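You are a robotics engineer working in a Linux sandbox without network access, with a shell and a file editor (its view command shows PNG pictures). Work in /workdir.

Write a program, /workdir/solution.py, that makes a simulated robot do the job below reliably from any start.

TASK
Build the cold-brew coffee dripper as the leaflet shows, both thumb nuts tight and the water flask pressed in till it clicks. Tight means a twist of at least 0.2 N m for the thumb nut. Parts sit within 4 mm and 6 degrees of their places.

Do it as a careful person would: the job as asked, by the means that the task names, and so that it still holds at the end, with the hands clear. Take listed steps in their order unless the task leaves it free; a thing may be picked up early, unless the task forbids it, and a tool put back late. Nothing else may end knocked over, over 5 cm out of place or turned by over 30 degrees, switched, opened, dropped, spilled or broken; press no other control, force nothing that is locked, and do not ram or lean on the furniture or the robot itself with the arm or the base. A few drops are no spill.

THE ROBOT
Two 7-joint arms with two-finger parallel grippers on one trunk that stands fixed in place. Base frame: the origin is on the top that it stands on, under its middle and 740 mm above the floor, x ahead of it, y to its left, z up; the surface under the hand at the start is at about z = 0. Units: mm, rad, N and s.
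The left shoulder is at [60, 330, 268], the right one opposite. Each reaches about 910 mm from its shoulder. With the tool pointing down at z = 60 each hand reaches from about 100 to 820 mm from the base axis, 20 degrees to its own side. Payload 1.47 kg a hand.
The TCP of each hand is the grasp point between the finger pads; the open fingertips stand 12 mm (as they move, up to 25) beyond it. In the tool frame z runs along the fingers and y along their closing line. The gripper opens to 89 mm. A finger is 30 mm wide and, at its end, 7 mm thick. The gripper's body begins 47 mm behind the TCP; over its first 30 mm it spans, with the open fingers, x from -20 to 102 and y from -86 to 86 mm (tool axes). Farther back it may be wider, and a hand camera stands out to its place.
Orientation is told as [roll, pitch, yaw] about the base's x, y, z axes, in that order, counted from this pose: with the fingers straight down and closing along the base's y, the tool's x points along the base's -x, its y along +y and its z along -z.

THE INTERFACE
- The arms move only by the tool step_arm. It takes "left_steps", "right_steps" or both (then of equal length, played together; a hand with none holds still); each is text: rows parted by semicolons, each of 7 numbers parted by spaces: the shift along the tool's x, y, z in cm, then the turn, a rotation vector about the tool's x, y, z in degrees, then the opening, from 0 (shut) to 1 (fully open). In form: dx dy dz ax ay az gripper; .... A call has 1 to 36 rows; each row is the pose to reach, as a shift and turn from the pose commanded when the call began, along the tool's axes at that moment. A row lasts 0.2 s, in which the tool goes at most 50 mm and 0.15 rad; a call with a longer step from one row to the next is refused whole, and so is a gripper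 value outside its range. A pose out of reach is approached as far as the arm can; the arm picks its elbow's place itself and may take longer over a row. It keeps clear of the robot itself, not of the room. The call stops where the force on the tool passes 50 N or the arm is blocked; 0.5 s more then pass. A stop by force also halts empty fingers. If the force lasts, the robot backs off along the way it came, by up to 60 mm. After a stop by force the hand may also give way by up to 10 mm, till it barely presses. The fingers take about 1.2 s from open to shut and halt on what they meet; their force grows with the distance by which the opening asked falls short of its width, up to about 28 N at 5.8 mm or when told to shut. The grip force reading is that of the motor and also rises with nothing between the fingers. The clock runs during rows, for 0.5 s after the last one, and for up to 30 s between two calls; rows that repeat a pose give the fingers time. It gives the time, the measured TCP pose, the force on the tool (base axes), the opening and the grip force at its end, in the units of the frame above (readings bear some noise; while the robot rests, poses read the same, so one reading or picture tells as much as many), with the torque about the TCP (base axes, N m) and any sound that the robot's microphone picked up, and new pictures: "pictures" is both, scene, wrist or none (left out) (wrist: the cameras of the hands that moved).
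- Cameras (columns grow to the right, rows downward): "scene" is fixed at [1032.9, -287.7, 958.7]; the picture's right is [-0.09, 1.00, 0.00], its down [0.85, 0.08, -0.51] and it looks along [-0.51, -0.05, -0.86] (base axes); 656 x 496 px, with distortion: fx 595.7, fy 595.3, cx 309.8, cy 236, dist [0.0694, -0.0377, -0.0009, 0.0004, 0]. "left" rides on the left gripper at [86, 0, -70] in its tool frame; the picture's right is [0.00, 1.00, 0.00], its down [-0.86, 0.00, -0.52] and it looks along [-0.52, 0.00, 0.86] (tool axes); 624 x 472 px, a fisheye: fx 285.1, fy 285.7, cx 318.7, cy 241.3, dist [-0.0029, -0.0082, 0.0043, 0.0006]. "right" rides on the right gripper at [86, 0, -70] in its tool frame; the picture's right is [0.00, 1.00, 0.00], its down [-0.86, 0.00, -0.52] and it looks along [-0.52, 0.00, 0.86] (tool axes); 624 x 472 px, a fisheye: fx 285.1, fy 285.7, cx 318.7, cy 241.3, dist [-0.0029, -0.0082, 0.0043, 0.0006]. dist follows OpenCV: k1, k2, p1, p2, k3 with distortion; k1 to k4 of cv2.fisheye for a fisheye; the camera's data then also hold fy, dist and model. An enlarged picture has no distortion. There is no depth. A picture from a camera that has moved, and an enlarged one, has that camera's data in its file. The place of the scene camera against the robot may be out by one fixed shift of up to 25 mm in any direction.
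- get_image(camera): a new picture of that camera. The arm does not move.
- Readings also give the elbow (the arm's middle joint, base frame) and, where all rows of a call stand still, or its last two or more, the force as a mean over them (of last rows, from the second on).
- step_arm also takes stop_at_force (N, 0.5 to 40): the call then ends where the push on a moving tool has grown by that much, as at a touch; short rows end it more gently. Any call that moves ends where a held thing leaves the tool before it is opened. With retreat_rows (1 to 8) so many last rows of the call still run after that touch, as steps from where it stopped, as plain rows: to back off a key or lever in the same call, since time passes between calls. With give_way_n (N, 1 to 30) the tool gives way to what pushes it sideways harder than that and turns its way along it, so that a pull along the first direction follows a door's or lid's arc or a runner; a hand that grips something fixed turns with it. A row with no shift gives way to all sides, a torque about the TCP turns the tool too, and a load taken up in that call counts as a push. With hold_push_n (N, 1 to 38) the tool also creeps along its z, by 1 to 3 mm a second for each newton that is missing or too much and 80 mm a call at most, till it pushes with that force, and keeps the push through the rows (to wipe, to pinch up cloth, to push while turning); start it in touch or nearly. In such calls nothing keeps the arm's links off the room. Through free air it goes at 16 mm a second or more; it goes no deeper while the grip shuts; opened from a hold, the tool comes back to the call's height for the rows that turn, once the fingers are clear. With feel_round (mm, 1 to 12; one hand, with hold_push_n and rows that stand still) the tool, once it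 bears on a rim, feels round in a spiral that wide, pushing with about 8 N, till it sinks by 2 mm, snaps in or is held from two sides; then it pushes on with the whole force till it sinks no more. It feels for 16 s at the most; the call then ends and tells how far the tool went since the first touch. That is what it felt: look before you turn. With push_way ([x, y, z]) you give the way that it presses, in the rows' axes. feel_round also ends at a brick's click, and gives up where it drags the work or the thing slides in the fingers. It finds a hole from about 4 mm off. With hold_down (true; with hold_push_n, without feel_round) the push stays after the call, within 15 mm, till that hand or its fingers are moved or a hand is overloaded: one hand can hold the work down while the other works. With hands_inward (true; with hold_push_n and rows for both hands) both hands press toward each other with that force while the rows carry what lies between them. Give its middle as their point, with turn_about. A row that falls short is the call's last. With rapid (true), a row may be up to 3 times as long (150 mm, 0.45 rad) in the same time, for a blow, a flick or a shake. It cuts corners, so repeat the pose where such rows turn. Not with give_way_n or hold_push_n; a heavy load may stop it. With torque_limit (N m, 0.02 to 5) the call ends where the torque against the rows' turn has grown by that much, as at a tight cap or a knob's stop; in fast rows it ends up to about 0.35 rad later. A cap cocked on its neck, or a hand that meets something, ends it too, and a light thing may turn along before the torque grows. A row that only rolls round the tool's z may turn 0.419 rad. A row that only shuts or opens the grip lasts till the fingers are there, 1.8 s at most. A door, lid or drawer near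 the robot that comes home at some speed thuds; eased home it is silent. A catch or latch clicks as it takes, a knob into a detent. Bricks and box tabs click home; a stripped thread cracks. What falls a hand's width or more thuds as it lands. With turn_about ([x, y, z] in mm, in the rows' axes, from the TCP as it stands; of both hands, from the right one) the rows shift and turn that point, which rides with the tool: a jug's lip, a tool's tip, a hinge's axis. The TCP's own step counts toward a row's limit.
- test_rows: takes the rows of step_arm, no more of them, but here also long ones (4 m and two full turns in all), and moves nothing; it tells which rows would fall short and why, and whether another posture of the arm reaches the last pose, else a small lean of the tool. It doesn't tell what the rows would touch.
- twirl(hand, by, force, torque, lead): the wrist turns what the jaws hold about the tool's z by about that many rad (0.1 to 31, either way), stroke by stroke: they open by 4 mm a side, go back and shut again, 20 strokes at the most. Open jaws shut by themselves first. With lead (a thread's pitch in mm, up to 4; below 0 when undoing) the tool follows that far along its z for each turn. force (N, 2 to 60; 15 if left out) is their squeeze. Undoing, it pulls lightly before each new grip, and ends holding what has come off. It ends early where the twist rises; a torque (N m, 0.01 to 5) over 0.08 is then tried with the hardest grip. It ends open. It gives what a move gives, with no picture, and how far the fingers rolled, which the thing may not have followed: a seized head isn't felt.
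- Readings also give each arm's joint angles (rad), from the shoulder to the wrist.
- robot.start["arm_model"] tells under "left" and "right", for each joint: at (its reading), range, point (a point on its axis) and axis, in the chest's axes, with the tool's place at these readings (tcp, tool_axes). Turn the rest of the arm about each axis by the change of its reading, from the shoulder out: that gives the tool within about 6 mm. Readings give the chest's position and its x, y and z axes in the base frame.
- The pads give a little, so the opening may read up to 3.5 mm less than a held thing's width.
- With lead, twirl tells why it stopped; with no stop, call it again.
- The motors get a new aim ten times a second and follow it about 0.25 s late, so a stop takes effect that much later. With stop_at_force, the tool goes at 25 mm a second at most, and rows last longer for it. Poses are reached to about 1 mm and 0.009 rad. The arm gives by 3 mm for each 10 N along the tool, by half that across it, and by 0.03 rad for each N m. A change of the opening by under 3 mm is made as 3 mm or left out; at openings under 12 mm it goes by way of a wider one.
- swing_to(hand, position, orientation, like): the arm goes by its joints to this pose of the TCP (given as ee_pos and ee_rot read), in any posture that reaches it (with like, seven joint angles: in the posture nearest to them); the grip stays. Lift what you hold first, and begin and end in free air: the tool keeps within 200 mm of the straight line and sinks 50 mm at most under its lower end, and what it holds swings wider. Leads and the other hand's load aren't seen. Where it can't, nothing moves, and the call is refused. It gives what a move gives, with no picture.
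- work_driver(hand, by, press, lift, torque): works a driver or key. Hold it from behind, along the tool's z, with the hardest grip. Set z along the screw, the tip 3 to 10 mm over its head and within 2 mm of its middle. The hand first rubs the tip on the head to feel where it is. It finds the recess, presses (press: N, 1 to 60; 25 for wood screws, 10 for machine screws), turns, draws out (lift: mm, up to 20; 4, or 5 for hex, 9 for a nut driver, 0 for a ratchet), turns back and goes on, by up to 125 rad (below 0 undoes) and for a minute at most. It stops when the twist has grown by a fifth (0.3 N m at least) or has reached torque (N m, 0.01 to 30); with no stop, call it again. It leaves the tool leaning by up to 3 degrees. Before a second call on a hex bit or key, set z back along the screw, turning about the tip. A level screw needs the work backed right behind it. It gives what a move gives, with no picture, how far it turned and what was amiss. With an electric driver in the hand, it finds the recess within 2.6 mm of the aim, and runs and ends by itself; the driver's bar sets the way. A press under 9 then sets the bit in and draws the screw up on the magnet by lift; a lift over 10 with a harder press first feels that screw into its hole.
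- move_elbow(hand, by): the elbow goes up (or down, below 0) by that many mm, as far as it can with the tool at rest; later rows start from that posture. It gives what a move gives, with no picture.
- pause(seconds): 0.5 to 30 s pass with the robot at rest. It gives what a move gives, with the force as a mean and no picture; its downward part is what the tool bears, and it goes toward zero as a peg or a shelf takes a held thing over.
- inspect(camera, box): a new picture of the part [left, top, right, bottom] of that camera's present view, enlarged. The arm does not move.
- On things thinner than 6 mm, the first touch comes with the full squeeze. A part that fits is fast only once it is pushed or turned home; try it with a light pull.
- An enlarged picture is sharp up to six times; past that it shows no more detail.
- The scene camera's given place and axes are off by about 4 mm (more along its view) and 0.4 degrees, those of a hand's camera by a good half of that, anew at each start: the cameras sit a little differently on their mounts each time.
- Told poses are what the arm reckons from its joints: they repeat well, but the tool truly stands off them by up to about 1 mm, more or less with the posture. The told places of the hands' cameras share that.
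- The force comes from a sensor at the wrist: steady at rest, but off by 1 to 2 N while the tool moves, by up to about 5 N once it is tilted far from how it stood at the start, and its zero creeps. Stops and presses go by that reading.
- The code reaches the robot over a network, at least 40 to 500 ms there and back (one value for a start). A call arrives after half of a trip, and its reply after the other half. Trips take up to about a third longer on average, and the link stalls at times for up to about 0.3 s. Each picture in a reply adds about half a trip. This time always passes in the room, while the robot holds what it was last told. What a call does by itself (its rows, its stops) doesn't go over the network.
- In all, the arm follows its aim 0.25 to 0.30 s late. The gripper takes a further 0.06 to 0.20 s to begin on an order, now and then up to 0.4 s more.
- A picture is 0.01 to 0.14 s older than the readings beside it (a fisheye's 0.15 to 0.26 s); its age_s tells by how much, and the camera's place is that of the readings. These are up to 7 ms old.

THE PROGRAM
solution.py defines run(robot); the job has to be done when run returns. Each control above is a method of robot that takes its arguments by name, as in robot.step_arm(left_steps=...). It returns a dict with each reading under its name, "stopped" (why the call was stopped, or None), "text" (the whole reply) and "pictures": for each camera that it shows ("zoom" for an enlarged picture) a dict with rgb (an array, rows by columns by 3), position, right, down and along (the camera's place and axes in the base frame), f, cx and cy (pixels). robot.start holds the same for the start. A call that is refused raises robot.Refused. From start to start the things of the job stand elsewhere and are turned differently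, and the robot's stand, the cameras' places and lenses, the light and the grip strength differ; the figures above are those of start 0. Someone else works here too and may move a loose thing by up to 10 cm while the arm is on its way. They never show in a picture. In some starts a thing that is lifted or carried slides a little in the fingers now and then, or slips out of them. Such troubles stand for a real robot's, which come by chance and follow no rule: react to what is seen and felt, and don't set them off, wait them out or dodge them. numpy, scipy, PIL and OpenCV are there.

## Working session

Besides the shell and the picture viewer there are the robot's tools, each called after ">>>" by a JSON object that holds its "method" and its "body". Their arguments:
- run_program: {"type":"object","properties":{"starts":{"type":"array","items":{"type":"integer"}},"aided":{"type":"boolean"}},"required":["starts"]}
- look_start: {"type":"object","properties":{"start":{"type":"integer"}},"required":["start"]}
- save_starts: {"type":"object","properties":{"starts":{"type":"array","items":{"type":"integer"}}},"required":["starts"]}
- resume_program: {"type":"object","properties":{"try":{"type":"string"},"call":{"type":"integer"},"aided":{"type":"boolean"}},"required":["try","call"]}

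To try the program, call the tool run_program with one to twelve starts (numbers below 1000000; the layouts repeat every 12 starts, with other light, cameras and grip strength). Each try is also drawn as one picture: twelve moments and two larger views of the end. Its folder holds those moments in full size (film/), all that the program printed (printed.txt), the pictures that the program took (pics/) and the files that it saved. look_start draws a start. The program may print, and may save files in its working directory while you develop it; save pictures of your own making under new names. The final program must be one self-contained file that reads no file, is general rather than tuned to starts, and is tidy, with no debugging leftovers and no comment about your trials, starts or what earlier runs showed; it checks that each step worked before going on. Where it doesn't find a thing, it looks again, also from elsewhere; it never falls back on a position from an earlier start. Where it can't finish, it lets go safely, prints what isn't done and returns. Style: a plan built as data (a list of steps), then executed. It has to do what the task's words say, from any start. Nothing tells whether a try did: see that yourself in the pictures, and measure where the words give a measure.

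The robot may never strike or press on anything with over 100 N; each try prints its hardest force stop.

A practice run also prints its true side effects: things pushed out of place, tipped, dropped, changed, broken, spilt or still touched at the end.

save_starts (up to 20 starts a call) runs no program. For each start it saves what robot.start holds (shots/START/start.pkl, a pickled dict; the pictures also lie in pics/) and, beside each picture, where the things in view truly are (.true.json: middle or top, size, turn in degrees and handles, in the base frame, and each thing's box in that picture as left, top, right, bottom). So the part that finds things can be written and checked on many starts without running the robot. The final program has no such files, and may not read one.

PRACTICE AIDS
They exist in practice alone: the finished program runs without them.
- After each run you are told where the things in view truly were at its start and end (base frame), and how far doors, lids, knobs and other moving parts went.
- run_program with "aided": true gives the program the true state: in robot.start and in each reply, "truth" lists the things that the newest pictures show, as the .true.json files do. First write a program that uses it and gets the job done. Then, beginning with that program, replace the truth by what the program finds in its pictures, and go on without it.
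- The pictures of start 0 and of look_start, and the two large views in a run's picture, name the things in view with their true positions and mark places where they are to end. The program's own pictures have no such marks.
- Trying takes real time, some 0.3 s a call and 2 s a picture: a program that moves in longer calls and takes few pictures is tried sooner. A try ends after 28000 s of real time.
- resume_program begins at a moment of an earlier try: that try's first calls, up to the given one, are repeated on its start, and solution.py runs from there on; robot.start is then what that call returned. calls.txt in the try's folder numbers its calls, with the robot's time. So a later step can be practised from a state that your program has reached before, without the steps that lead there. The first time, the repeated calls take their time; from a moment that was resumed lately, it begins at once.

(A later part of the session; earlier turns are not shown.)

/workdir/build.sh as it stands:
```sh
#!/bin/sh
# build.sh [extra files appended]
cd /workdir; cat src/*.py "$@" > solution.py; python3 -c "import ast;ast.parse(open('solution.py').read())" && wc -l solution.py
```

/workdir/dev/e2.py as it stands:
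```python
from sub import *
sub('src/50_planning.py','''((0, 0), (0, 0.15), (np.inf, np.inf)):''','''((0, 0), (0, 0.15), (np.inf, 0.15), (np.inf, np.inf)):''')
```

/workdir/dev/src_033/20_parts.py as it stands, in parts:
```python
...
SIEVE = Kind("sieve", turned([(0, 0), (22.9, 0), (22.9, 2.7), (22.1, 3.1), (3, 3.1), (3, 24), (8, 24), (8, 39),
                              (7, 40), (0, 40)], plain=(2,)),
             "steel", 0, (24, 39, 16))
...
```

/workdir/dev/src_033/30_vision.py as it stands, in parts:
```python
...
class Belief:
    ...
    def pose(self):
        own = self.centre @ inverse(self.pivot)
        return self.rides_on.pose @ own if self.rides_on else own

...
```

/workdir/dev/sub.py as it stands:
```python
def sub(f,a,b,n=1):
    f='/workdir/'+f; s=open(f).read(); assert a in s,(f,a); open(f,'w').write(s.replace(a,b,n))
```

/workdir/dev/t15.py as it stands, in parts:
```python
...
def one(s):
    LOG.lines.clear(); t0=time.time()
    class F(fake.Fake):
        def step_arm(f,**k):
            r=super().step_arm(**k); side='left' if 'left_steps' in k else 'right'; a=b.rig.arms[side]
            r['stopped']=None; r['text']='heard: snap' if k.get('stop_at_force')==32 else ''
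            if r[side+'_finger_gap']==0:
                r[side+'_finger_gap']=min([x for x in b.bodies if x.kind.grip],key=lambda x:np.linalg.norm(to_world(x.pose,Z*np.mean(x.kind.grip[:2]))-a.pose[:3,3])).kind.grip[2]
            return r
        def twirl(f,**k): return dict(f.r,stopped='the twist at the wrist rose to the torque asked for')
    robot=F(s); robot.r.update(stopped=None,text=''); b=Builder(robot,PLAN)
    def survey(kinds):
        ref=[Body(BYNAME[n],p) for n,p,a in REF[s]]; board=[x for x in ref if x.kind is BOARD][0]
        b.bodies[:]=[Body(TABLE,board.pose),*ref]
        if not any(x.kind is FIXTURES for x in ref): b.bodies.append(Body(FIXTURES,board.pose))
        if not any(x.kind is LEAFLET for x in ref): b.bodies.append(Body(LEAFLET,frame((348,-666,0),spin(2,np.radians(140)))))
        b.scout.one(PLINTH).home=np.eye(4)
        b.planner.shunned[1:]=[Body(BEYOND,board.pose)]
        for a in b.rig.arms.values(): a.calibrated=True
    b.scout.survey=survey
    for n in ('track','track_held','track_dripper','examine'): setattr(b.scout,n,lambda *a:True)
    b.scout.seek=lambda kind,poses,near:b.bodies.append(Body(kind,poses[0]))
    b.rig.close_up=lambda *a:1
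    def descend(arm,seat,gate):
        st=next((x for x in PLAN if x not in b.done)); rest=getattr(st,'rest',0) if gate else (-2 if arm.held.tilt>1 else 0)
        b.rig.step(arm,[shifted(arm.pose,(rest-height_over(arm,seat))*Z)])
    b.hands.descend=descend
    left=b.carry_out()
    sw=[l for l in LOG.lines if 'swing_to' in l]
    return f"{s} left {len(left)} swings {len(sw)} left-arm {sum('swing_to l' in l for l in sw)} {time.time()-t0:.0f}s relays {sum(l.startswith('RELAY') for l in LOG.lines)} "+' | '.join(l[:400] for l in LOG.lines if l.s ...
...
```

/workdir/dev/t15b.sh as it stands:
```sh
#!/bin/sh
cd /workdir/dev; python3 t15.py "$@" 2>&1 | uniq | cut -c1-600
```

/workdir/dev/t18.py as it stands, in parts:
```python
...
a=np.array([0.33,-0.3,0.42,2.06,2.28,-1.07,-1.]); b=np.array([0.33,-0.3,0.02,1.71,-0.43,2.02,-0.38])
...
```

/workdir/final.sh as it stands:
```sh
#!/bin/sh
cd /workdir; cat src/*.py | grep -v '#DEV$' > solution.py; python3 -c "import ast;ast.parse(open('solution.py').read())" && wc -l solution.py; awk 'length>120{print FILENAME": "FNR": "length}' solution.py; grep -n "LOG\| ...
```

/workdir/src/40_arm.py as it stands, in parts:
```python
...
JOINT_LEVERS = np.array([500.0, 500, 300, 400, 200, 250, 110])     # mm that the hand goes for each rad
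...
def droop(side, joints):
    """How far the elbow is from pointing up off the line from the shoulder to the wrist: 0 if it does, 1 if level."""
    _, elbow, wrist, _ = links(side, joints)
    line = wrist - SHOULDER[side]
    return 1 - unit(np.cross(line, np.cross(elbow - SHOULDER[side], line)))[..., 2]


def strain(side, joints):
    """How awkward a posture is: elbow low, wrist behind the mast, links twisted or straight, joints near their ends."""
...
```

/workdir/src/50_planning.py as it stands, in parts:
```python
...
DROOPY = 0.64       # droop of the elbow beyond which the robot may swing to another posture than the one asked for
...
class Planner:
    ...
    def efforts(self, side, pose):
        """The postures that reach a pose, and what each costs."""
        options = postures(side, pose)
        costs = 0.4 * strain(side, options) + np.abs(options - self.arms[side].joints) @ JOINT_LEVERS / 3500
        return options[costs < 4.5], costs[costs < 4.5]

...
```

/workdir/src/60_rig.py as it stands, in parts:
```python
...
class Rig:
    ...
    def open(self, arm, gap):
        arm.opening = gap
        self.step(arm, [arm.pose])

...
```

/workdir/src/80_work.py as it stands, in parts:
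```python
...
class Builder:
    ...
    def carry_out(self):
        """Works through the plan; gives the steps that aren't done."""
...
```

```bash
cd /workdir/dev; cat > e3.py <<'E'
from sub import *
sub('src/50_planning.py','''        costs = 0.4 * strain(side, options) + np.abs(options - self.arms[side].joints) @ JOINT_LEVERS / 3500
''','''        costs = (0.4 * strain(side, options) + 90 * np.maximum(0, droop(side, options) - DROOPY + 0.07) ** 2
                 + np.abs(options - self.arms[side].joints) @ JOINT_LEVERS / 3500)
''')
E
python3 e3.py; (timeout 560 python3 t71.py ../src 2>&1 | tail -5 | cut -c1-300) & (timeout 560 ./t15b.sh 0 8 10 11); wait
```

```text
../src 0 views 57 hops 123 lift<.35: 0 <.25: 0 noway 0 leeway [] 30s
../src 1 views 57 hops 135 lift<.35: 6 <.25: 4 noway 0 leeway ['(inf, inf) None', '(0, 0.15) None'] 96s
0 left 0 swings 66 left-arm 1 41s relays 0 
8 left 0 swings 71 left-arm 1 110s relays 1 
10 left 0 swings 79 left-arm 1 75s relays 0 LEEWAY (inf, 0.15) post
11 left 0 swings 64 left-arm 1 40s relays 0 
```

```bash
cd /workdir; ./final.sh; ./build.sh dev/log.py; cp solution.py dev/solution_037.py
```

```text
2587 solution.py
2643 solution.py
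```

>>> {"method": "run_program", "body": {"starts": [131,132,133,134,135,136,137,138,139,140,141,142]}}

```text
start 131: the program ran to its end; ended at 1441 s after 580 calls; force stops 0; side effects: none; picture: runs/037_start131/film.png
truly, at the start (base frame, mm): stepped post middle [438.0, -184.0, 27.0], turned 56.0 degrees; stepped post middle [484.0, -138.0, 27.0], turned 56.0 degrees; small carafe middle [105.0, -212.0, 45.0], turned 21.0 degrees; wide shelf middle [509.0, -396.0, 24.0], turned -135.0 degrees; grounds glass middle [279.0, -110.0, 46.0], turned -125.0 degrees; drip sieve middle [368.0, 11.0, 31.0], turned 165.0 degrees; narrow shelf middle [587.0, -474.0, 24.0], turned -135.0 degrees; drip valve middle [135.0, 67.0, 17.0], turned 49.0 degrees; flask lid middle [79.0, -106.0, 26.0], turned -17.0 degrees; thumb nut middle [693.0, -492.0, 8.0], turned -125.0 degrees; thumb nut middle [620.0, -567.0, 8.0], turned -145.0 degrees; water flask middle [191.0, -309.0, 32.0], turned -149.0 degrees; dripper leaflet middle [349.0, -678.0, 133.0], turned 147.0 degrees; dripper plinth middle [354.0, -269.0, 30.0], turned 135.0 degrees; dripper parts board middle [396.0, -226.0, 20.0], turned 135.0 degrees
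truly, at the end (base frame, mm): stepped post middle [301.0, -215.0, 142.0], turned -137.0 degrees; stepped post middle [407.0, -322.0, 142.0], turned -137.0 degrees; small carafe middle [354.0, -268.0, 84.0], turned -9.0 degrees; wide shelf middle [354.0, -268.0, 146.0], turned 135.0 degrees; grounds glass middle [354.0, -268.0, 164.0], turned -154.0 degrees; drip sieve middle [356.0, -267.0, 194.0], turned 134.0 degrees; narrow shelf middle [354.0, -268.0, 246.0], turned -45.0 degrees; drip valve middle [355.0, -268.0, 246.0], turned 132.0 degrees; flask lid middle [354.0, -267.0, 348.0], turned -77.0 degrees; thumb nut middle [301.0, -215.0, 259.0], turned -106.0 degrees; thumb nut middle [407.0, -322.0, 259.0], turned -125.0 degrees; water flask middle [355.0, -268.0, 298.0], turned -123.0 degrees; water filter funnel middle [-28.0, -933.0, 339.0], turned -135.0 degrees; filter jug middle [-10.0, -915.0, 235.0], turned -135.0 degrees; dripper leaflet middle [349.0, -678.0, 133.0], turned 147.0 degrees
The dripper is built.

start 132: the program ran to its end; ended at 1528 s after 636 calls; force stops 0; side effects: none; picture: runs/037_start132/film.png
truly, at the start (base frame, mm): stepped post middle [438.0, -184.0, 27.0], turned 51.0 degrees; stepped post middle [484.0, -138.0, 27.0], turned 51.0 degrees; small carafe middle [196.0, -309.0, 44.0], turned 161.0 degrees; wide shelf middle [509.0, -396.0, 24.0], turned -135.0 degrees; grounds glass middle [225.0, -95.0, 46.0], turned 175.0 degrees; drip sieve middle [378.0, 0.0, 31.0], turned -56.0 degrees; narrow shelf middle [587.0, -474.0, 24.0], turned -135.0 degrees; drip valve middle [170.0, -218.0, 34.0], turned -98.0 degrees; flask lid middle [77.0, -112.0, 26.0], turned 14.0 degrees; thumb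 nut middle [709.0, -375.0, 19.0], turned -100.0 degrees; thumb nut middle [697.0, -250.0, 8.0], turned 62.0 degrees; water flask middle [200.0, 69.0, 40.0], turned -165.0 degrees; dripper leaflet middle [377.0, -683.0, 133.0], turned 137.0 degrees; dripper parts board middle [396.0, -226.0, 20.0], turned 135.0 degrees; dripper plinth middle [354.0, -269.0, 30.0], turned 135.0 degrees
truly, at the end (base frame, mm): stepped post middle [301.0, -216.0, 142.0], turned -137.0 degrees; stepped post middle [407.0, -322.0, 142.0], turned -137.0 degrees; small carafe middle [354.0, -268.0, 84.0], turned -119.0 degrees; wide shelf middle [354.0, -269.0, 146.0], turned 135.0 degrees; grounds glass middle [354.0, -269.0, 164.0], turned 141.0 degrees; drip sieve middle [356.0, -268.0, 194.0], turned -86.0 degrees; narrow shelf middle [354.0, -268.0, 246.0], turned -45.0 degrees; drip valve middle [353.0, -268.0, 246.0], turned -23.0 degrees; flask lid middle [353.0, -268.0, 348.0], turned -75.0 degrees; thumb nut middle [301.0, -216.0, 259.0], turned -80.0 degrees; thumb nut middle [407.0, -322.0, 259.0], turned 55.0 degrees; water flask middle [353.0, -268.0, 298.0], turned 4.0 degrees; water filter funnel middle [-28.0, -933.0, 339.0], turned -135.0 degrees; filter jug middle [-10.0, -915.0, 235.0], turned -135.0 degrees; dripper leaflet middle [377.0, -683.0, 133.0], turned 137.0 degrees
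set in the grounds glass: the grounds glass isn't where it was
The dripper is built.

start 133: the program ran to its end; ended at 1414 s after 638 calls; force stops 0; side effects: none; picture: runs/037_start133/film.png
truly, at the start (base frame, mm): stepped post middle [438.0, -184.0, 27.0], turned 51.0 degrees; stepped post middle [484.0, -138.0, 27.0], turned 51.0 degrees; small carafe middle [127.0, -230.0, 45.0], turned -125.0 degrees; wide shelf middle [509.0, -396.0, 24.0], turned -135.0 degrees; grounds glass middle [262.0, -85.0, 46.0], turned 135.0 degrees; drip sieve middle [185.0, -153.0, 31.0], turned -174.0 degrees; narrow shelf middle [587.0, -474.0, 24.0], turned -135.0 degrees; drip valve middle [246.0, 11.0, 34.0], turned -59.0 degrees; flask lid middle [113.0, -85.0, 26.0], turned 135.0 degrees; thumb nut middle [450.0, -20.0, 8.0], turned 45.0 degrees; thumb nut middle [629.0, -232.0, 19.0], turned 2.0 degrees; water flask middle [328.0, -30.0, 40.0], turned 175.0 degrees; dripper leaflet middle [402.0, -713.0, 133.0], turned 140.0 degrees; dripper parts board middle [396.0, -226.0, 20.0], turned 135.0 degrees; dripper plinth middle [354.0, -269.0, 30.0], turned 135.0 degrees
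truly, at the end (base frame, mm): stepped post middle [407.0, -322.0, 142.0], turned -138.0 degrees; stepped post middle [301.0, -216.0, 142.0], turned -137.0 degrees; small carafe middle [354.0, -268.0, 84.0], turned -147.0 degrees; wide shelf middle [354.0, -269.0, 146.0], turned 135.0 degrees; grounds glass middle [355.0, -268.0, 164.0], turned 111.0 degrees; drip sieve middle [357.0, -268.0, 194.0], turned -128.0 degrees; narrow shelf middle [354.0, -268.0, 246.0], turned -45.0 degrees; drip valve middle [354.0, -268.0, 246.0], turned -44.0 degrees; flask lid middle [354.0, -269.0, 348.0], turned 75.0 degrees; thumb nut middle [407.0, -322.0, 259.0], turned -11.0 degrees; thumb nut middle [301.0, -216.0, 259.0], turned -7.0 degrees; water flask middle [354.0, -268.0, 298.0], turned 23.0 degrees; filter jug middle [-10.0, -915.0, 235.0], turned -135.0 degrees; dripper leaflet middle [402.0, -713.0, 133.0], turned 140.0 degrees
set in the carafe: the carafe isn't where it was
The dripper is built.

start 134: the program ran to its end; ended at 1462 s after 587 calls; force stops 0; side effects: none; picture: runs/037_start134/film.png
truly, at the start (base frame, mm): stepped post middle [438.0, -184.0, 27.0], turned 52.0 degrees; stepped post middle [484.0, -138.0, 27.0], turned 52.0 degrees; small carafe middle [83.0, -130.0, 50.0], turned 120.0 degrees; wide shelf middle [509.0, -396.0, 24.0], turned -135.0 degrees; grounds glass middle [203.0, 93.0, 46.0], turned 11.0 degrees; drip sieve middle [456.0, -25.0, 27.0], turned -176.0 degrees; narrow shelf middle [587.0, -474.0, 24.0], turned -135.0 degrees; drip valve middle [356.0, 86.0, 17.0], turned 23.0 degrees; flask lid middle [149.0, -45.0, 26.0], turned 82.0 degrees; thumb nut middle [371.0, -424.0, 19.0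], turned -159.0 degrees; thumb nut middle [718.0, -283.0, 8.0], turned -159.0 degrees; water flask middle [178.0, -292.0, 32.0], turned -112.0 degrees; dripper plinth middle [354.0, -269.0, 30.0], turned 135.0 degrees; dripper leaflet middle [388.0, -686.0, 133.0], turned 137.0 degrees; dripper parts board middle [396.0, -226.0, 20.0], turned 135.0 degrees
truly, at the end (base frame, mm): stepped post middle [407.0, -322.0, 142.0], turned -137.0 degrees; stepped post middle [300.0, -215.0, 142.0], turned -135.0 degrees; small carafe middle [354.0, -267.0, 84.0], turned 150.0 degrees; wide shelf middle [354.0, -269.0, 146.0], turned 135.0 degrees; grounds glass middle [354.0, -268.0, 164.0], turned -63.0 degrees; drip sieve middle [355.0, -266.0, 194.0], turned 156.0 degrees; narrow shelf middle [354.0, -268.0, 246.0], turned -45.0 degrees; drip valve middle [354.0, -268.0, 246.0], turned -170.0 degrees; flask lid middle [355.0, -267.0, 348.0], turned 36.0 degrees; thumb nut middle [407.0, -322.0, 259.0], turned -155.0 degrees; thumb nut middle [300.0, -215.0, 259.0], turned -152.0 degrees; water flask middle [354.0, -268.0, 298.0], turned -14.0 degrees; water filter funnel middle [-28.0, -933.0, 339.0], turned -135.0 degrees; filter jug middle [-10.0, -915.0, 235.0], turned -135.0 degrees; dripper leaflet middle [388.0, -686.0, 133.0], turned 137.0 degrees
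The dripper is built.

start 135: the program ran to its end; ended at 1399 s after 647 calls; force stops 0; side effects: none; picture: runs/037_start135/film.png
truly, at the start (base frame, mm): stepped post middle [438.0, -184.0, 27.0], turned 53.0 degrees; stepped post middle [484.0, -138.0, 27.0], turned 53.0 degrees; small carafe middle [165.0, -144.0, 50.0], turned -52.0 degrees; wide shelf middle [509.0, -396.0, 24.0], turned -135.0 degrees; grounds glass middle [334.0, -28.0, 46.0], turned 79.0 degrees; drip sieve middle [403.0, 32.0, 26.0], turned 128.0 degrees; narrow shelf middle [587.0, -474.0, 24.0], turned -135.0 degrees; drip valve middle [91.0, -181.0, 23.0], turned -117.0 degrees; flask lid middle [185.0, 123.0, 20.0], turned -166.0 degrees; thumb nut middle [704.0, -268.0, 8.0], turned 178.0 degrees; thumb nut middle [516.0, -89.0, 11.0], turned 130.0 degrees; water flask middle [208.0, -67.0, 40.0], turned 134.0 degrees; dripper leaflet middle [376.0, -657.0, 133.0], turned 135.0 degrees; dripper plinth middle [354.0, -269.0, 30.0], turned 135.0 degrees; dripper parts board middle [396.0, -226.0, 20.0], turned 135.0 degrees
truly, at the end (base frame, mm): stepped post middle [301.0, -216.0, 142.0], turned -136.0 degrees; stepped post middle [407.0, -322.0, 142.0], turned -138.0 degrees; small carafe middle [355.0, -268.0, 84.0], turned -126.0 degrees; wide shelf middle [353.0, -268.0, 146.0], turned 135.0 degrees; grounds glass middle [353.0, -268.0, 164.0], turned 37.0 degrees; drip sieve middle [354.0, -268.0, 194.0], turned 97.0 degrees; narrow shelf middle [354.0, -268.0, 246.0], turned -45.0 degrees; drip valve middle [354.0, -268.0, 246.0], turned -71.0 degrees; flask lid middle [355.0, -267.0, 348.0], turned 146.0 degrees; thumb nut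 middle [301.0, -216.0, 259.0], turned 168.0 degrees; thumb nut middle [407.0, -322.0, 259.0], turned 92.0 degrees; water flask middle [354.0, -268.0, 298.0], turned -97.0 degrees; water filter funnel middle [-28.0, -933.0, 339.0], turned -135.0 degrees; filter jug middle [-10.0, -915.0, 235.0], turned -135.0 degrees; dripper leaflet middle [376.0, -657.0, 133.0], turned 135.0 degrees
set in the carafe: the carafe isn't where it was
set in the grounds glass: the grounds glass slipped out of the fingers
The dripper is built.

start 136: the program ran to its end; ended at 1285 s after 569 calls; force stops 0; side effects: none; picture: runs/037_start136/film.png
truly, at the start (base frame, mm): stepped post middle [438.0, -184.0, 27.0], turned 57.0 degrees; stepped post middle [484.0, -138.0, 27.0], turned 57.0 degrees; small carafe middle [116.0, -227.0, 44.0], turned -127.0 degrees; wide shelf middle [509.0, -396.0, 24.0], turned -135.0 degrees; grounds glass middle [274.0, -109.0, 46.0], turned -136.0 degrees; drip sieve middle [368.0, 2.0, 31.0], turned -93.0 degrees; narrow shelf middle [587.0, -474.0, 24.0], turned -135.0 degrees; drip valve middle [177.0, 117.0, 23.0], turned 128.0 degrees; flask lid middle [113.0, -85.0, 26.0], turned 135.0 degrees; thumb nut middle [708.0, -371.0, 19.0], turned -97.0 degrees; thumb nut middle [714.0, -457.0, 8.0], turned 50.0 degrees; water flask middle [197.0, -146.0, 40.0], turned -146.0 degrees; dripper plinth middle [354.0, -269.0, 30.0], turned 135.0 degrees; dripper leaflet middle [404.0, -712.0, 133.0], turned 123.0 degrees; dripper parts board middle [396.0, -226.0, 20.0], turned 135.0 degrees
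truly, at the end (base frame, mm): stepped post middle [300.0, -215.0, 142.0], turned -136.0 degrees; stepped post middle [407.0, -322.0, 142.0], turned -137.0 degrees; small carafe middle [354.0, -269.0, 84.0], turned -158.0 degrees; wide shelf middle [354.0, -269.0, 146.0], turned 135.0 degrees; grounds glass middle [354.0, -269.0, 164.0], turned -151.0 degrees; drip sieve middle [356.0, -267.0, 194.0], turned -122.0 degrees; narrow shelf middle [354.0, -268.0, 246.0], turned -45.0 degrees; drip valve middle [354.0, -269.0, 246.0], turned 68.0 degrees; flask lid middle [354.0, -269.0, 348.0], turned 75.0 degrees; thumb nut middle [407.0, -322.0, 259.0], turned -94.0 degrees; thumb nut middle [300.0, -215.0, 259.0], turned 71.0 degrees; water flask middle [354.0, -269.0, 298.0], turned 68.0 degrees; filter jug middle [-10.0, -915.0, 235.0], turned -135.0 degrees; dripper leaflet middle [404.0, -712.0, 133.0], turned 123.0 degrees
The dripper is built.

start 137: the program ran to its end; ended at 1542 s after 651 calls; force stops 0; side effects: none; picture: runs/037_start137/film.png
truly, at the start (base frame, mm): stepped post middle [438.0, -184.0, 27.0], turned 48.0 degrees; stepped post middle [484.0, -138.0, 27.0], turned 48.0 degrees; small carafe middle [190.0, -343.0, 28.0], turned -36.0 degrees; wide shelf middle [509.0, -396.0, 24.0], turned -135.0 degrees; grounds glass middle [284.0, -90.0, 46.0], turned 23.0 degrees; drip sieve middle [160.0, 96.0, 25.0], turned -120.0 degrees; narrow shelf middle [587.0, -474.0, 24.0], turned -135.0 degrees; drip valve middle [204.0, 48.0, 28.0], turned 110.0 degrees; flask lid middle [88.0, -186.0, 21.0], turned -43.0 degrees; thumb nut middle [474.0, -68.0, 19.0], turned 70.0 degrees; thumb nut middle [343.0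, -407.0, 19.0], turned -152.0 degrees; water flask middle [134.0, 13.0, 40.0], turned 144.0 degrees; dripper leaflet middle [355.0, -697.0, 133.0], turned 121.0 degrees; dripper parts board middle [396.0, -226.0, 20.0], turned 135.0 degrees; dripper plinth middle [354.0, -269.0, 30.0], turned 135.0 degrees
truly, at the end (base frame, mm): stepped post middle [407.0, -322.0, 142.0], turned -137.0 degrees; stepped post middle [300.0, -215.0, 142.0], turned -136.0 degrees; small carafe middle [354.0, -268.0, 84.0], turned 7.0 degrees; wide shelf middle [354.0, -268.0, 146.0], turned 135.0 degrees; grounds glass middle [355.0, -268.0, 164.0], turned -21.0 degrees; drip sieve middle [356.0, -267.0, 194.0], turned -43.0 degrees; narrow shelf middle [353.0, -268.0, 246.0], turned -45.0 degrees; drip valve middle [354.0, -269.0, 246.0], turned -154.0 degrees; flask lid middle [353.0, -269.0, 348.0], turned 1.0 degrees; thumb nut middle [300.0, -215.0, 259.0], turned 47.0 degrees; thumb nut middle [407.0, -322.0, 259.0], turned -149.0 degrees; water flask middle [354.0, -269.0, 298.0], turned 109.0 degrees; filter jug middle [-10.0, -915.0, 235.0], turned -135.0 degrees; dripper leaflet middle [355.0, -697.0, 133.0], turned 121.0 degrees
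The dripper is built.

start 138: the program ran to its end; ended at 1822 s after 708 calls; force stops 0; side effects: none; picture: runs/037_start138/film.png
truly, at the start (base frame, mm): stepped post middle [438.0, -184.0, 27.0], turned 48.0 degrees; stepped post middle [484.0, -138.0, 27.0], turned 48.0 degrees; small carafe middle [365.0, -20.0, 50.0], turned 44.0 degrees; wide shelf middle [509.0, -396.0, 24.0], turned -135.0 degrees; grounds glass middle [246.0, -96.0, 46.0], turned -102.0 degrees; drip sieve middle [211.0, 93.0, 31.0], turned -66.0 degrees; narrow shelf middle [587.0, -474.0, 24.0], turned -135.0 degrees; drip valve middle [120.0, -72.0, 34.0], turned -10.0 degrees; flask lid middle [71.0, -160.0, 22.0], turned -39.0 degrees; thumb nut middle [646.0, -245.0, 19.0], turned -39.0 degrees; thumb nut middle [712.0, -287.0, 12.0], turned 155.0 degrees; water flask middle [167.0, -241.0, 40.0], turned -116.0 degrees; dripper plinth middle [354.0, -269.0, 30.0], turned 135.0 degrees; dripper parts board middle [396.0, -226.0, 20.0], turned 135.0 degrees; dripper leaflet middle [440.0, -704.0, 133.0], turned 137.0 degrees
truly, at the end (base frame, mm): stepped post middle [302.0, -215.0, 142.0], turned -138.0 degrees; stepped post middle [407.0, -322.0, 142.0], turned -138.0 degrees; small carafe middle [355.0, -268.0, 84.0], turned 104.0 degrees; wide shelf middle [354.0, -268.0, 146.0], turned 135.0 degrees; grounds glass middle [355.0, -269.0, 164.0], turned -132.0 degrees; drip sieve middle [356.0, -268.0, 194.0], turned -129.0 degrees; narrow shelf middle [355.0, -268.0, 246.0], turned -45.0 degrees; drip valve middle [355.0, -268.0, 246.0], turned -160.0 degrees; flask lid middle [355.0, -268.0, 348.0], turned 36.0 degrees; thumb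 nut middle [302.0, -215.0, 259.0], turned -49.0 degrees; thumb nut middle [407.0, -321.0, 259.0], turned -70.0 degrees; water flask middle [355.0, -268.0, 298.0], turned 123.0 degrees; water filter funnel middle [-28.0, -933.0, 339.0], turned -135.0 degrees; filter jug middle [-10.0, -915.0, 235.0], turned -135.0 degrees
set in the flask: the right arm finds no way
The dripper is built.

start 139: the program ran to its end; ended at 1495 s after 610 calls; force stops 0; side effects: none; picture: runs/037_start139/film.png
truly, at the start (base frame, mm): stepped post middle [438.0, -184.0, 27.0], turned 50.0 degrees; stepped post middle [484.0, -138.0, 27.0], turned 50.0 degrees; small carafe middle [208.0, -191.0, 50.0], turned 4.0 degrees; wide shelf middle [509.0, -396.0, 24.0], turned -135.0 degrees; grounds glass middle [262.0, -49.0, 46.0], turned 153.0 degrees; drip sieve middle [126.0, -122.0, 31.0], turned -61.0 degrees; narrow shelf middle [587.0, -474.0, 24.0], turned -135.0 degrees; drip valve middle [173.0, 101.0, 23.0], turned -108.0 degrees; flask lid middle [98.0, -206.0, 17.0], turned 50.0 degrees; thumb nut middle [586.0, -156.0, 8.0], turned -168.0 degrees; thumb nut middle [627.0, -201.0, 11.0], turned 152.0 degrees; water flask middle [123.0, 7.0, 40.0], turned -89.0 degrees; dripper leaflet middle [392.0, -665.0, 133.0], turned 137.0 degrees; dripper parts board middle [396.0, -226.0, 20.0], turned 135.0 degrees; dripper plinth middle [354.0, -269.0, 30.0], turned 135.0 degrees
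truly, at the end (base frame, mm): stepped post middle [406.0, -321.0, 142.0], turned -137.0 degrees; stepped post middle [301.0, -216.0, 142.0], turned -137.0 degrees; small carafe middle [354.0, -268.0, 84.0], turned -41.0 degrees; wide shelf middle [353.0, -269.0, 146.0], turned 135.0 degrees; grounds glass middle [354.0, -269.0, 164.0], turned 107.0 degrees; drip sieve middle [355.0, -269.0, 194.0], turned -47.0 degrees; narrow shelf middle [354.0, -268.0, 246.0], turned -45.0 degrees; drip valve middle [355.0, -268.0, 246.0], turned -170.0 degrees; flask lid middle [355.0, -268.0, 348.0], turned 110.0 degrees; thumb nut middle [406.0, -321.0, 259.0], turned -164.0 degrees; thumb nut middle [301.0, -216.0, 259.0], turned 142.0 degrees; water flask middle [355.0, -268.0, 298.0], turned 149.0 degrees; water filter funnel middle [-28.0, -933.0, 339.0], turned -135.0 degrees; filter jug middle [-10.0, -915.0, 235.0], turned -135.0 degrees; dripper leaflet middle [392.0, -665.0, 133.0], turned 137.0 degrees
set in the flask: the flask has moved
The dripper is built.

start 140: the program ran to its end; ended at 1377 s after 595 calls; force stops 0; side effects: none; picture: runs/037_start140/film.png
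truly, at the start (base frame, mm): stepped post middle [438.0, -184.0, 27.0], turned 53.0 degrees; stepped post middle [484.0, -138.0, 27.0], turned 53.0 degrees; small carafe middle [178.0, -286.0, 45.0], turned -22.0 degrees; wide shelf middle [509.0, -396.0, 24.0], turned -135.0 degrees; grounds glass middle [234.0, -169.0, 46.0], turned 165.0 degrees; drip sieve middle [130.0, 48.0, 27.0], turned 14.0 degrees; narrow shelf middle [587.0, -474.0, 24.0], turned -135.0 degrees; drip valve middle [83.0, -175.0, 23.0], turned 176.0 degrees; flask lid middle [212.0, 96.0, 26.0], turned 147.0 degrees; thumb nut middle [507.0, -81.0, 11.0], turned 122.0 degrees; thumb nut middle [767.0, -332.0, 8.0], turned 25.0 degrees; water flask middle [250.0, 9.0, 40.0], turned -169.0 degrees; dripper leaflet middle [368.0, -650.0, 133.0], turned 144.0 degrees; dripper parts board middle [396.0, -226.0, 20.0], turned 135.0 degrees; dripper plinth middle [354.0, -269.0, 30.0], turned 135.0 degrees
truly, at the end (base frame, mm): stepped post middle [406.0, -321.0, 142.0], turned -135.0 degrees; stepped post middle [301.0, -216.0, 142.0], turned -136.0 degrees; small carafe middle [354.0, -268.0, 84.0], turned 54.0 degrees; wide shelf middle [354.0, -268.0, 146.0], turned -45.0 degrees; grounds glass middle [355.0, -268.0, 164.0], turned -164.0 degrees; drip sieve middle [356.0, -267.0, 194.0], turned 55.0 degrees; narrow shelf middle [354.0, -268.0, 246.0], turned -44.0 degrees; drip valve middle [355.0, -269.0, 246.0], turned 42.0 degrees; flask lid middle [355.0, -268.0, 348.0], turned 103.0 degrees; thumb nut middle [301.0, -216.0, 259.0], turned 96.0 degrees; thumb nut middle [406.0, -321.0, 259.0], turned 40.0 degrees; water flask middle [355.0, -269.0, 298.0], turned 79.0 degrees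; filter jug middle [-10.0, -915.0, 235.0], turned -135.0 degrees; dripper leaflet middle [368.0, -650.0, 133.0], turned 144.0 degrees
The dripper is built.

start 141: the program ran to its end; ended at 1825 s after 791 calls; force stops 0; side effects: none; picture: runs/037_start141/film.png
truly, at the start (base frame, mm): stepped post middle [438.0, -184.0, 27.0], turned 55.0 degrees; stepped post middle [484.0, -138.0, 27.0], turned 55.0 degrees; small carafe middle [137.0, -255.0, 42.0], turned -99.0 degrees; wide shelf middle [509.0, -396.0, 24.0], turned -135.0 degrees; grounds glass middle [157.0, 156.0, 28.0], turned 46.0 degrees; drip sieve middle [340.0, 29.0, 31.0], turned 12.0 degrees; narrow shelf middle [587.0, -474.0, 24.0], turned -135.0 degrees; drip valve middle [255.0, 9.0, 34.0], turned -139.0 degrees; flask lid middle [78.0, -183.0, 20.0], turned -169.0 degrees; thumb nut middle [774.0, -427.0, 8.0], turned 11.0 degrees; thumb nut middle [607.0, -149.0, 8.0], turned 83.0 degrees; water flask middle [306.0, -76.0, 40.0], turned -53.0 degrees; dripper plinth middle [354.0, -269.0, 30.0], turned 135.0 degrees; dripper parts board middle [396.0, -226.0, 20.0], turned 135.0 degrees; dripper leaflet middle [348.0, -666.0, 133.0], turned 140.0 degrees
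truly, at the end (base frame, mm): stepped post middle [301.0, -216.0, 142.0], turned -137.0 degrees; stepped post middle [407.0, -322.0, 142.0], turned -138.0 degrees; small carafe middle [354.0, -269.0, 84.0], turned -99.0 degrees; wide shelf middle [354.0, -269.0, 146.0], turned 135.0 degrees; grounds glass middle [354.0, -269.0, 164.0], turned -133.0 degrees; drip sieve middle [355.0, -268.0, 194.0], turned -19.0 degrees; narrow shelf middle [354.0, -268.0, 246.0], turned -45.0 degrees; drip valve middle [354.0, -268.0, 246.0], turned -110.0 degrees; flask lid middle [355.0, -268.0, 348.0], turned -151.0 degrees; thumb nut middle [407.0, -322.0, 259.0], turned -23.0 degrees; thumb nut middle [301.0, -216.0, 259.0], turned 173.0 degrees; water flask middle [354.0, -268.0, 298.0], turned 94.0 degrees; water filter funnel middle [-28.0, -933.0, 339.0], turned -135.0 degrees; dripper leaflet middle [348.0, -666.0, 133.0], turned 140.0 degrees; filter jug middle [-10.0, -915.0, 235.0], turned -135.0 degrees
set in the sieve: the sieve slipped out of the fingers
set in the first nut: the thumb nut slipped out of the fingers
The dripper is built.

start 142: the program ran to its end; ended at 1460 s after 611 calls; force stops 0; side effects: none; picture: runs/037_start142/film.png
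truly, at the start (base frame, mm): stepped post middle [438.0, -184.0, 27.0], turned 58.0 degrees; stepped post middle [484.0, -138.0, 27.0], turned 58.0 degrees; small carafe middle [210.0, -170.0, 50.0], turned -126.0 degrees; wide shelf middle [509.0, -396.0, 24.0], turned -135.0 degrees; grounds glass middle [331.0, 0.0, 46.0], turned -36.0 degrees; drip sieve middle [172.0, 92.0, 27.0], turned -72.0 degrees; narrow shelf middle [587.0, -474.0, 24.0], turned -135.0 degrees; drip valve middle [330.0, 96.0, 23.0], turned -34.0 degrees; flask lid middle [163.0, -252.0, 22.0], turned 40.0 degrees; thumb nut middle [673.0, -348.0, 19.0], turned -8.0 degrees; thumb nut middle [722.0, -411.0, 19.0], turned 24.0 degrees; water flask middle [117.0, -101.0, 40.0], turned 134.0 degrees; dripper parts board middle [396.0, -226.0, 20.0], turned 135.0 degrees; dripper plinth middle [354.0, -269.0, 30.0], turned 135.0 degrees; dripper leaflet middle [343.0, -680.0, 133.0], turned 135.0 degrees
truly, at the end (base frame, mm): stepped post middle [300.0, -215.0, 142.0], turned -136.0 degrees; stepped post middle [407.0, -322.0, 142.0], turned -137.0 degrees; small carafe middle [354.0, -268.0, 84.0], turned -156.0 degrees; wide shelf middle [354.0, -268.0, 146.0], turned 135.0 degrees; grounds glass middle [354.0, -268.0, 164.0], turned -95.0 degrees; drip sieve middle [355.0, -267.0, 194.0], turned 20.0 degrees; narrow shelf middle [353.0, -268.0, 246.0], turned -45.0 degrees; drip valve middle [354.0, -268.0, 246.0], turned 29.0 degrees; flask lid middle [353.0, -268.0, 348.0], turned 99.0 degrees; thumb nut middle [300.0, -215.0, 259.0], turned -10.0 degrees; thumb nut middle [407.0, -322.0, 259.0], turned 32.0 degrees; water flask middle [354.0, -268.0, 298.0], turned 122.0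 degrees; water filter funnel middle [-28.0, -933.0, 339.0], turned -135.0 degrees; filter jug middle [-10.0, -915.0, 235.0], turned -135.0 degrees; dripper leaflet middle [343.0, -680.0, 133.0], turned 135.0 degrees
The dripper is built.
```

```bash
cd /workdir; for d in runs/037_start*; do echo "$(basename $d) posture $(grep -c ^POSTURE $d/log.txt) droop $(grep -c ^DROOP $d/log.txt) leeway $(grep -c ^LEEWAY $d/log.txt) noway $(grep -c ^NOWAY $d/log.txt) refused $(grep -c ^REFUSED $d/log.txt) tight $(grep -c 'torque asked for' $d/log.txt) click $(grep -c 'heard.*\(snap\|click\)' $d/log.txt) thud $(grep -c 'heard.*thud' $d/log.txt) crack $(grep -c 'heard.*crack' $d/log.txt)"; done; grep -h "^POSTURE\|^REFUSED\|^NOWAY\|^LEEWAY\|^DROOP" runs/037_start*/log.txt | cut -c1-170
```

```text
037_start131 posture 0 droop 1 leeway 0 noway 0 refused 0 tight 3 click 1 thud 0 crack 0
037_start132 posture 0 droop 0 leeway 0 noway 0 refused 0 tight 3 click 1 thud 0 crack 0
037_start133 posture 0 droop 0 leeway 1 noway 0 refused 0 tight 3 click 1 thud 0 crack 0
037_start134 posture 1 droop 0 leeway 1 noway 0 refused 0 tight 3 click 1 thud 0 crack 0
037_start135 posture 0 droop 0 leeway 0 noway 0 refused 0 tight 3 click 1 thud 0 crack 0
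037_start136 posture 0 droop 1 leeway 0 noway 0 refused 0 tight 3 click 1 thud 0 crack 0
037_start137 posture 0 droop 0 leeway 2 noway 0 refused 0 tight 3 click 1 thud 0 crack 0
037_start138 posture 0 droop 0 leeway 0 noway 3 refused 4 tight 3 click 1 thud 0 crack 0
037_start139 posture 0 droop 0 leeway 1 noway 0 refused 0 tight 3 click 1 thud 0 crack 0
037_start140 posture 0 droop 0 leeway 1 noway 0 refused 0 tight 3 click 1 thud 0 crack 0
037_start141 posture 2 droop 0 leeway 1 noway 1 refused 1 tight 3 click 1 thud 0 crack 0
037_start142 posture 1 droop 0 leeway 0 noway 0 refused 0 tight 3 click 1 thud 0 crack 0
DROOP 0.75
LEEWAY (inf, 0.15) post
POSTURE [-0.5   0.03  0.09  2.01  0.33  1.01  1.77] [-0.81  0.04  0.39  2.01  0.31  1.01  1.78]
LEEWAY (inf, 0.15) post
DROOP 0.65
LEEWAY (inf, 0.15) post
LEEWAY (inf, 0.15) carafe
REFUSED Refused: it found no way there; nothing moved [-1.24 -0.54  0.52  2.42  0.35  1.97 -1.76] [-1.26 -0.57  0.76  2.81  0.54  1.58 -1.84]
REFUSED Refused: it found no way there; nothing moved [-1.24 -0.54  0.52  2.42  0.35  1.97 -1.76] [-1.26 -0.57  0.76  2.81  0.54  1.58 -1.84]
REFUSED Refused: it found no way there; nothing moved [-1.15 -0.68  0.46  2.42  0.33  1.88 -1.7 ] [-1.26 -0.57  0.76  2.81  0.54  1.58 -1.84]
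REFUSED Refused: it found no way there; nothing moved [-1.19 -0.7   0.69  2.82  0.5   1.48 -1.79] [-1.26 -0.57  0.76  2.81  0.54  1.58 -1.84]
NOWAY ([-1.19, -0.7 ,  0.69,  2.82,  0.5 ,  1.48, -1.79]) ([-1.26, -0.57,  0.76,  2.81,  0.54,  1.58, -1.84])
NOWAY ([-0.04, -0.12, -0.26,  2.83, -2.67, -0.84,  1.54]) ([-0.07, -0.37, -0.5 ,  2.4 ,  0.92,  1.82,  0.97])
NOWAY ([-0.04, -0.12, -0.26,  2.83, -2.67, -0.84,  1.54]) ([-0.15, -0.64, -0.46,  2.62,  0.98,  1.58,  1.12])
LEEWAY (inf, 0.15) post
LEEWAY (inf, 0.15) post
NOWAY ([ 2.61, -0.84,  0.46,  2.78, -0.09,  1.62, -0.76]) ([ 2.49,  0.05, -1.3 ,  2.29,  0.6 ,  0.77,  1.57])
LEEWAY (inf, 0.15) thumb nut
REFUSED Refused: it found no way there; nothing moved [-0.    0.56  0.27  1.87 -2.26 -0.26 -0.78] [ 0.2   0.55  0.26  1.93 -1.89  0.3   0.36]
POSTURE [ 0.18 -0.01  0.33  2.19 -0.59  0.76 -1.58] [ 0.55 -0.01 -0.04  2.19 -0.6   0.76 -1.57]
POSTURE [ 0.19 -0.01  0.33  2.43 -0.59  0.63 -1.57] [ 0.55 -0.01 -0.04  2.42 -0.6   0.64 -1.57]
POSTURE [ 0.45  0.04 -0.03  2.05 -0.24  1.77 -0.32] [ 0.76  0.05 -0.35  2.05 -0.23  1.77 -0.34]
```

View /workdir/runs/037_start141/film.png

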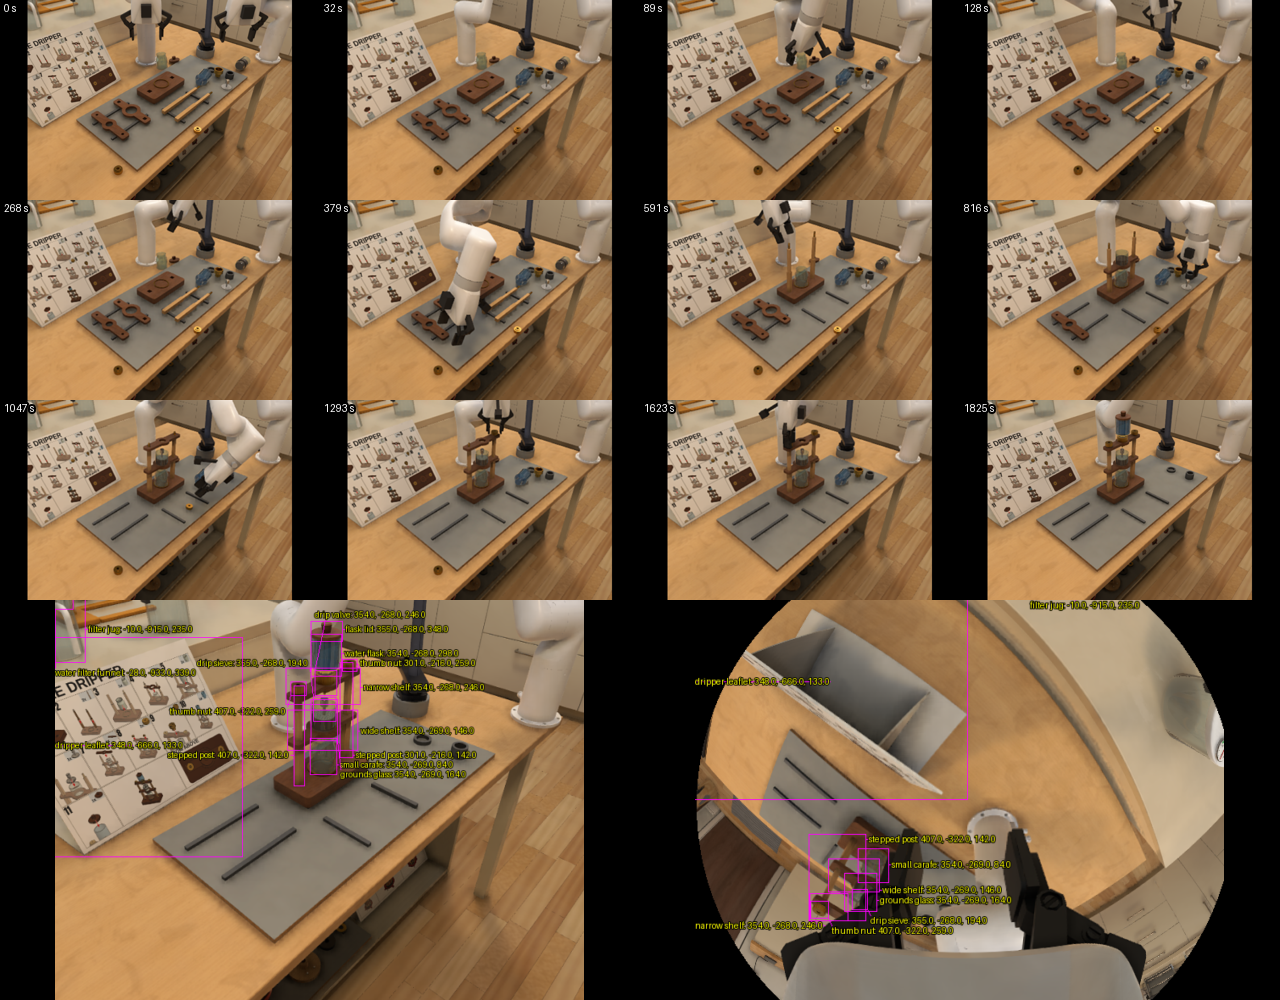

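```bash
cd /workdir/dev; python3 - <<'E'
s=open('t15.py').read()
s=s.replace("    left=b.carry_out()\n","""    mode=os.environ['MODE']; n=[0]; notes=[]
    if mode=='knock':
        sw=robot.swing_to
        def swing_to(**k):
            r=dict(sw(**k)); n[0]+=1; r['stopped']='force' if n[0] in (20,31) else None; return r
        robot.swing_to=swing_to; b.scout.seek_dripper=lambda:notes.append('seek_dripper')
    else:
        b.scout.track=lambda view,body:body.kind is not SIEVE
        del b.scout.seek; b.scout.examine=lambda body:[]; b.rig.picture=lambda c:1
        v.Poll=lambda *a,**k:None
        def gather(kinds,*a): notes.append('gather'); return kinds
        b.scout.gather=gather
    left=b.carry_out(); print(mode,notes,[x.title for x in left],[(a.held,round(a.gap),a.pose[:3,3].round()) for a in b.rig.arms.values()],flush=True)
""")
open('t72.py','w').write(s)
E
(MODE=knock timeout 500 python3 t72.py 3 2>&1 | cut -c1-700 | tail) & (MODE=lost timeout 500 python3 t72.py 3 2>&1 | cut -c1-700 | tail); wait
```

```text
set in the wide shelf: the right arm was stopped (force)
set in the narrow shelf: the right arm was stopped (force)
knock ['seek_dripper', 'seek_dripper'] [] [(None, 46, array([ 130., -600.,  400.])), (None, 89, array([310., 410., 450.]))]
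3 left 0 swings 63 left-arm 2 27s relays 0 SETBACK the right arm was stopped (force)  | SETBACK the right arm was stopped (force) 
set in the carafe: the carafe isn't in its place
set in the carafe: can't find the carafe
set in the carafe: can't find the carafe
set in the carafe: can't find the carafe
lost ['gather', 'gather', 'gather', 'gather', 'gather', 'gather', 'gather', 'gather', 'gather', 'gather', 'gather', 'gather'] ['set in the carafe', 'set in the wide shelf', 'set in the grounds glass', 'set in the sieve', 'set in the narrow shelf', 'set in the first nut', 'tighten the first nut', 'set in the second nut', 'tighten the second nut', 'make sure that the first nut is still tight', 'set in the valve', 'set in the flask', 'press the flask in', 'set in the lid'] [(None, 89, array([ 130., -600.,  400.])), (None, 89, array([310., 410., 450.]))]
3 left 14 swings 230 left-arm 2 65s relays 0 SETBACK the carafe isn't in its place  | LEEWAY (inf, inf) None | DROOP 0.88 | DROOP 1.15 | DROOP 0.82 | SETBACK can't find the carafe  | LEEWAY (inf, inf) None | DROOP 0.88 | DROOP 1.15 | DROOP 0.82 | SETBACK can't find the carafe  | LEEWAY (inf, inf) None | DROOP 0.88 | DROOP 1.15 | DROOP 0.82 | SETBACK can't find the carafe 
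```

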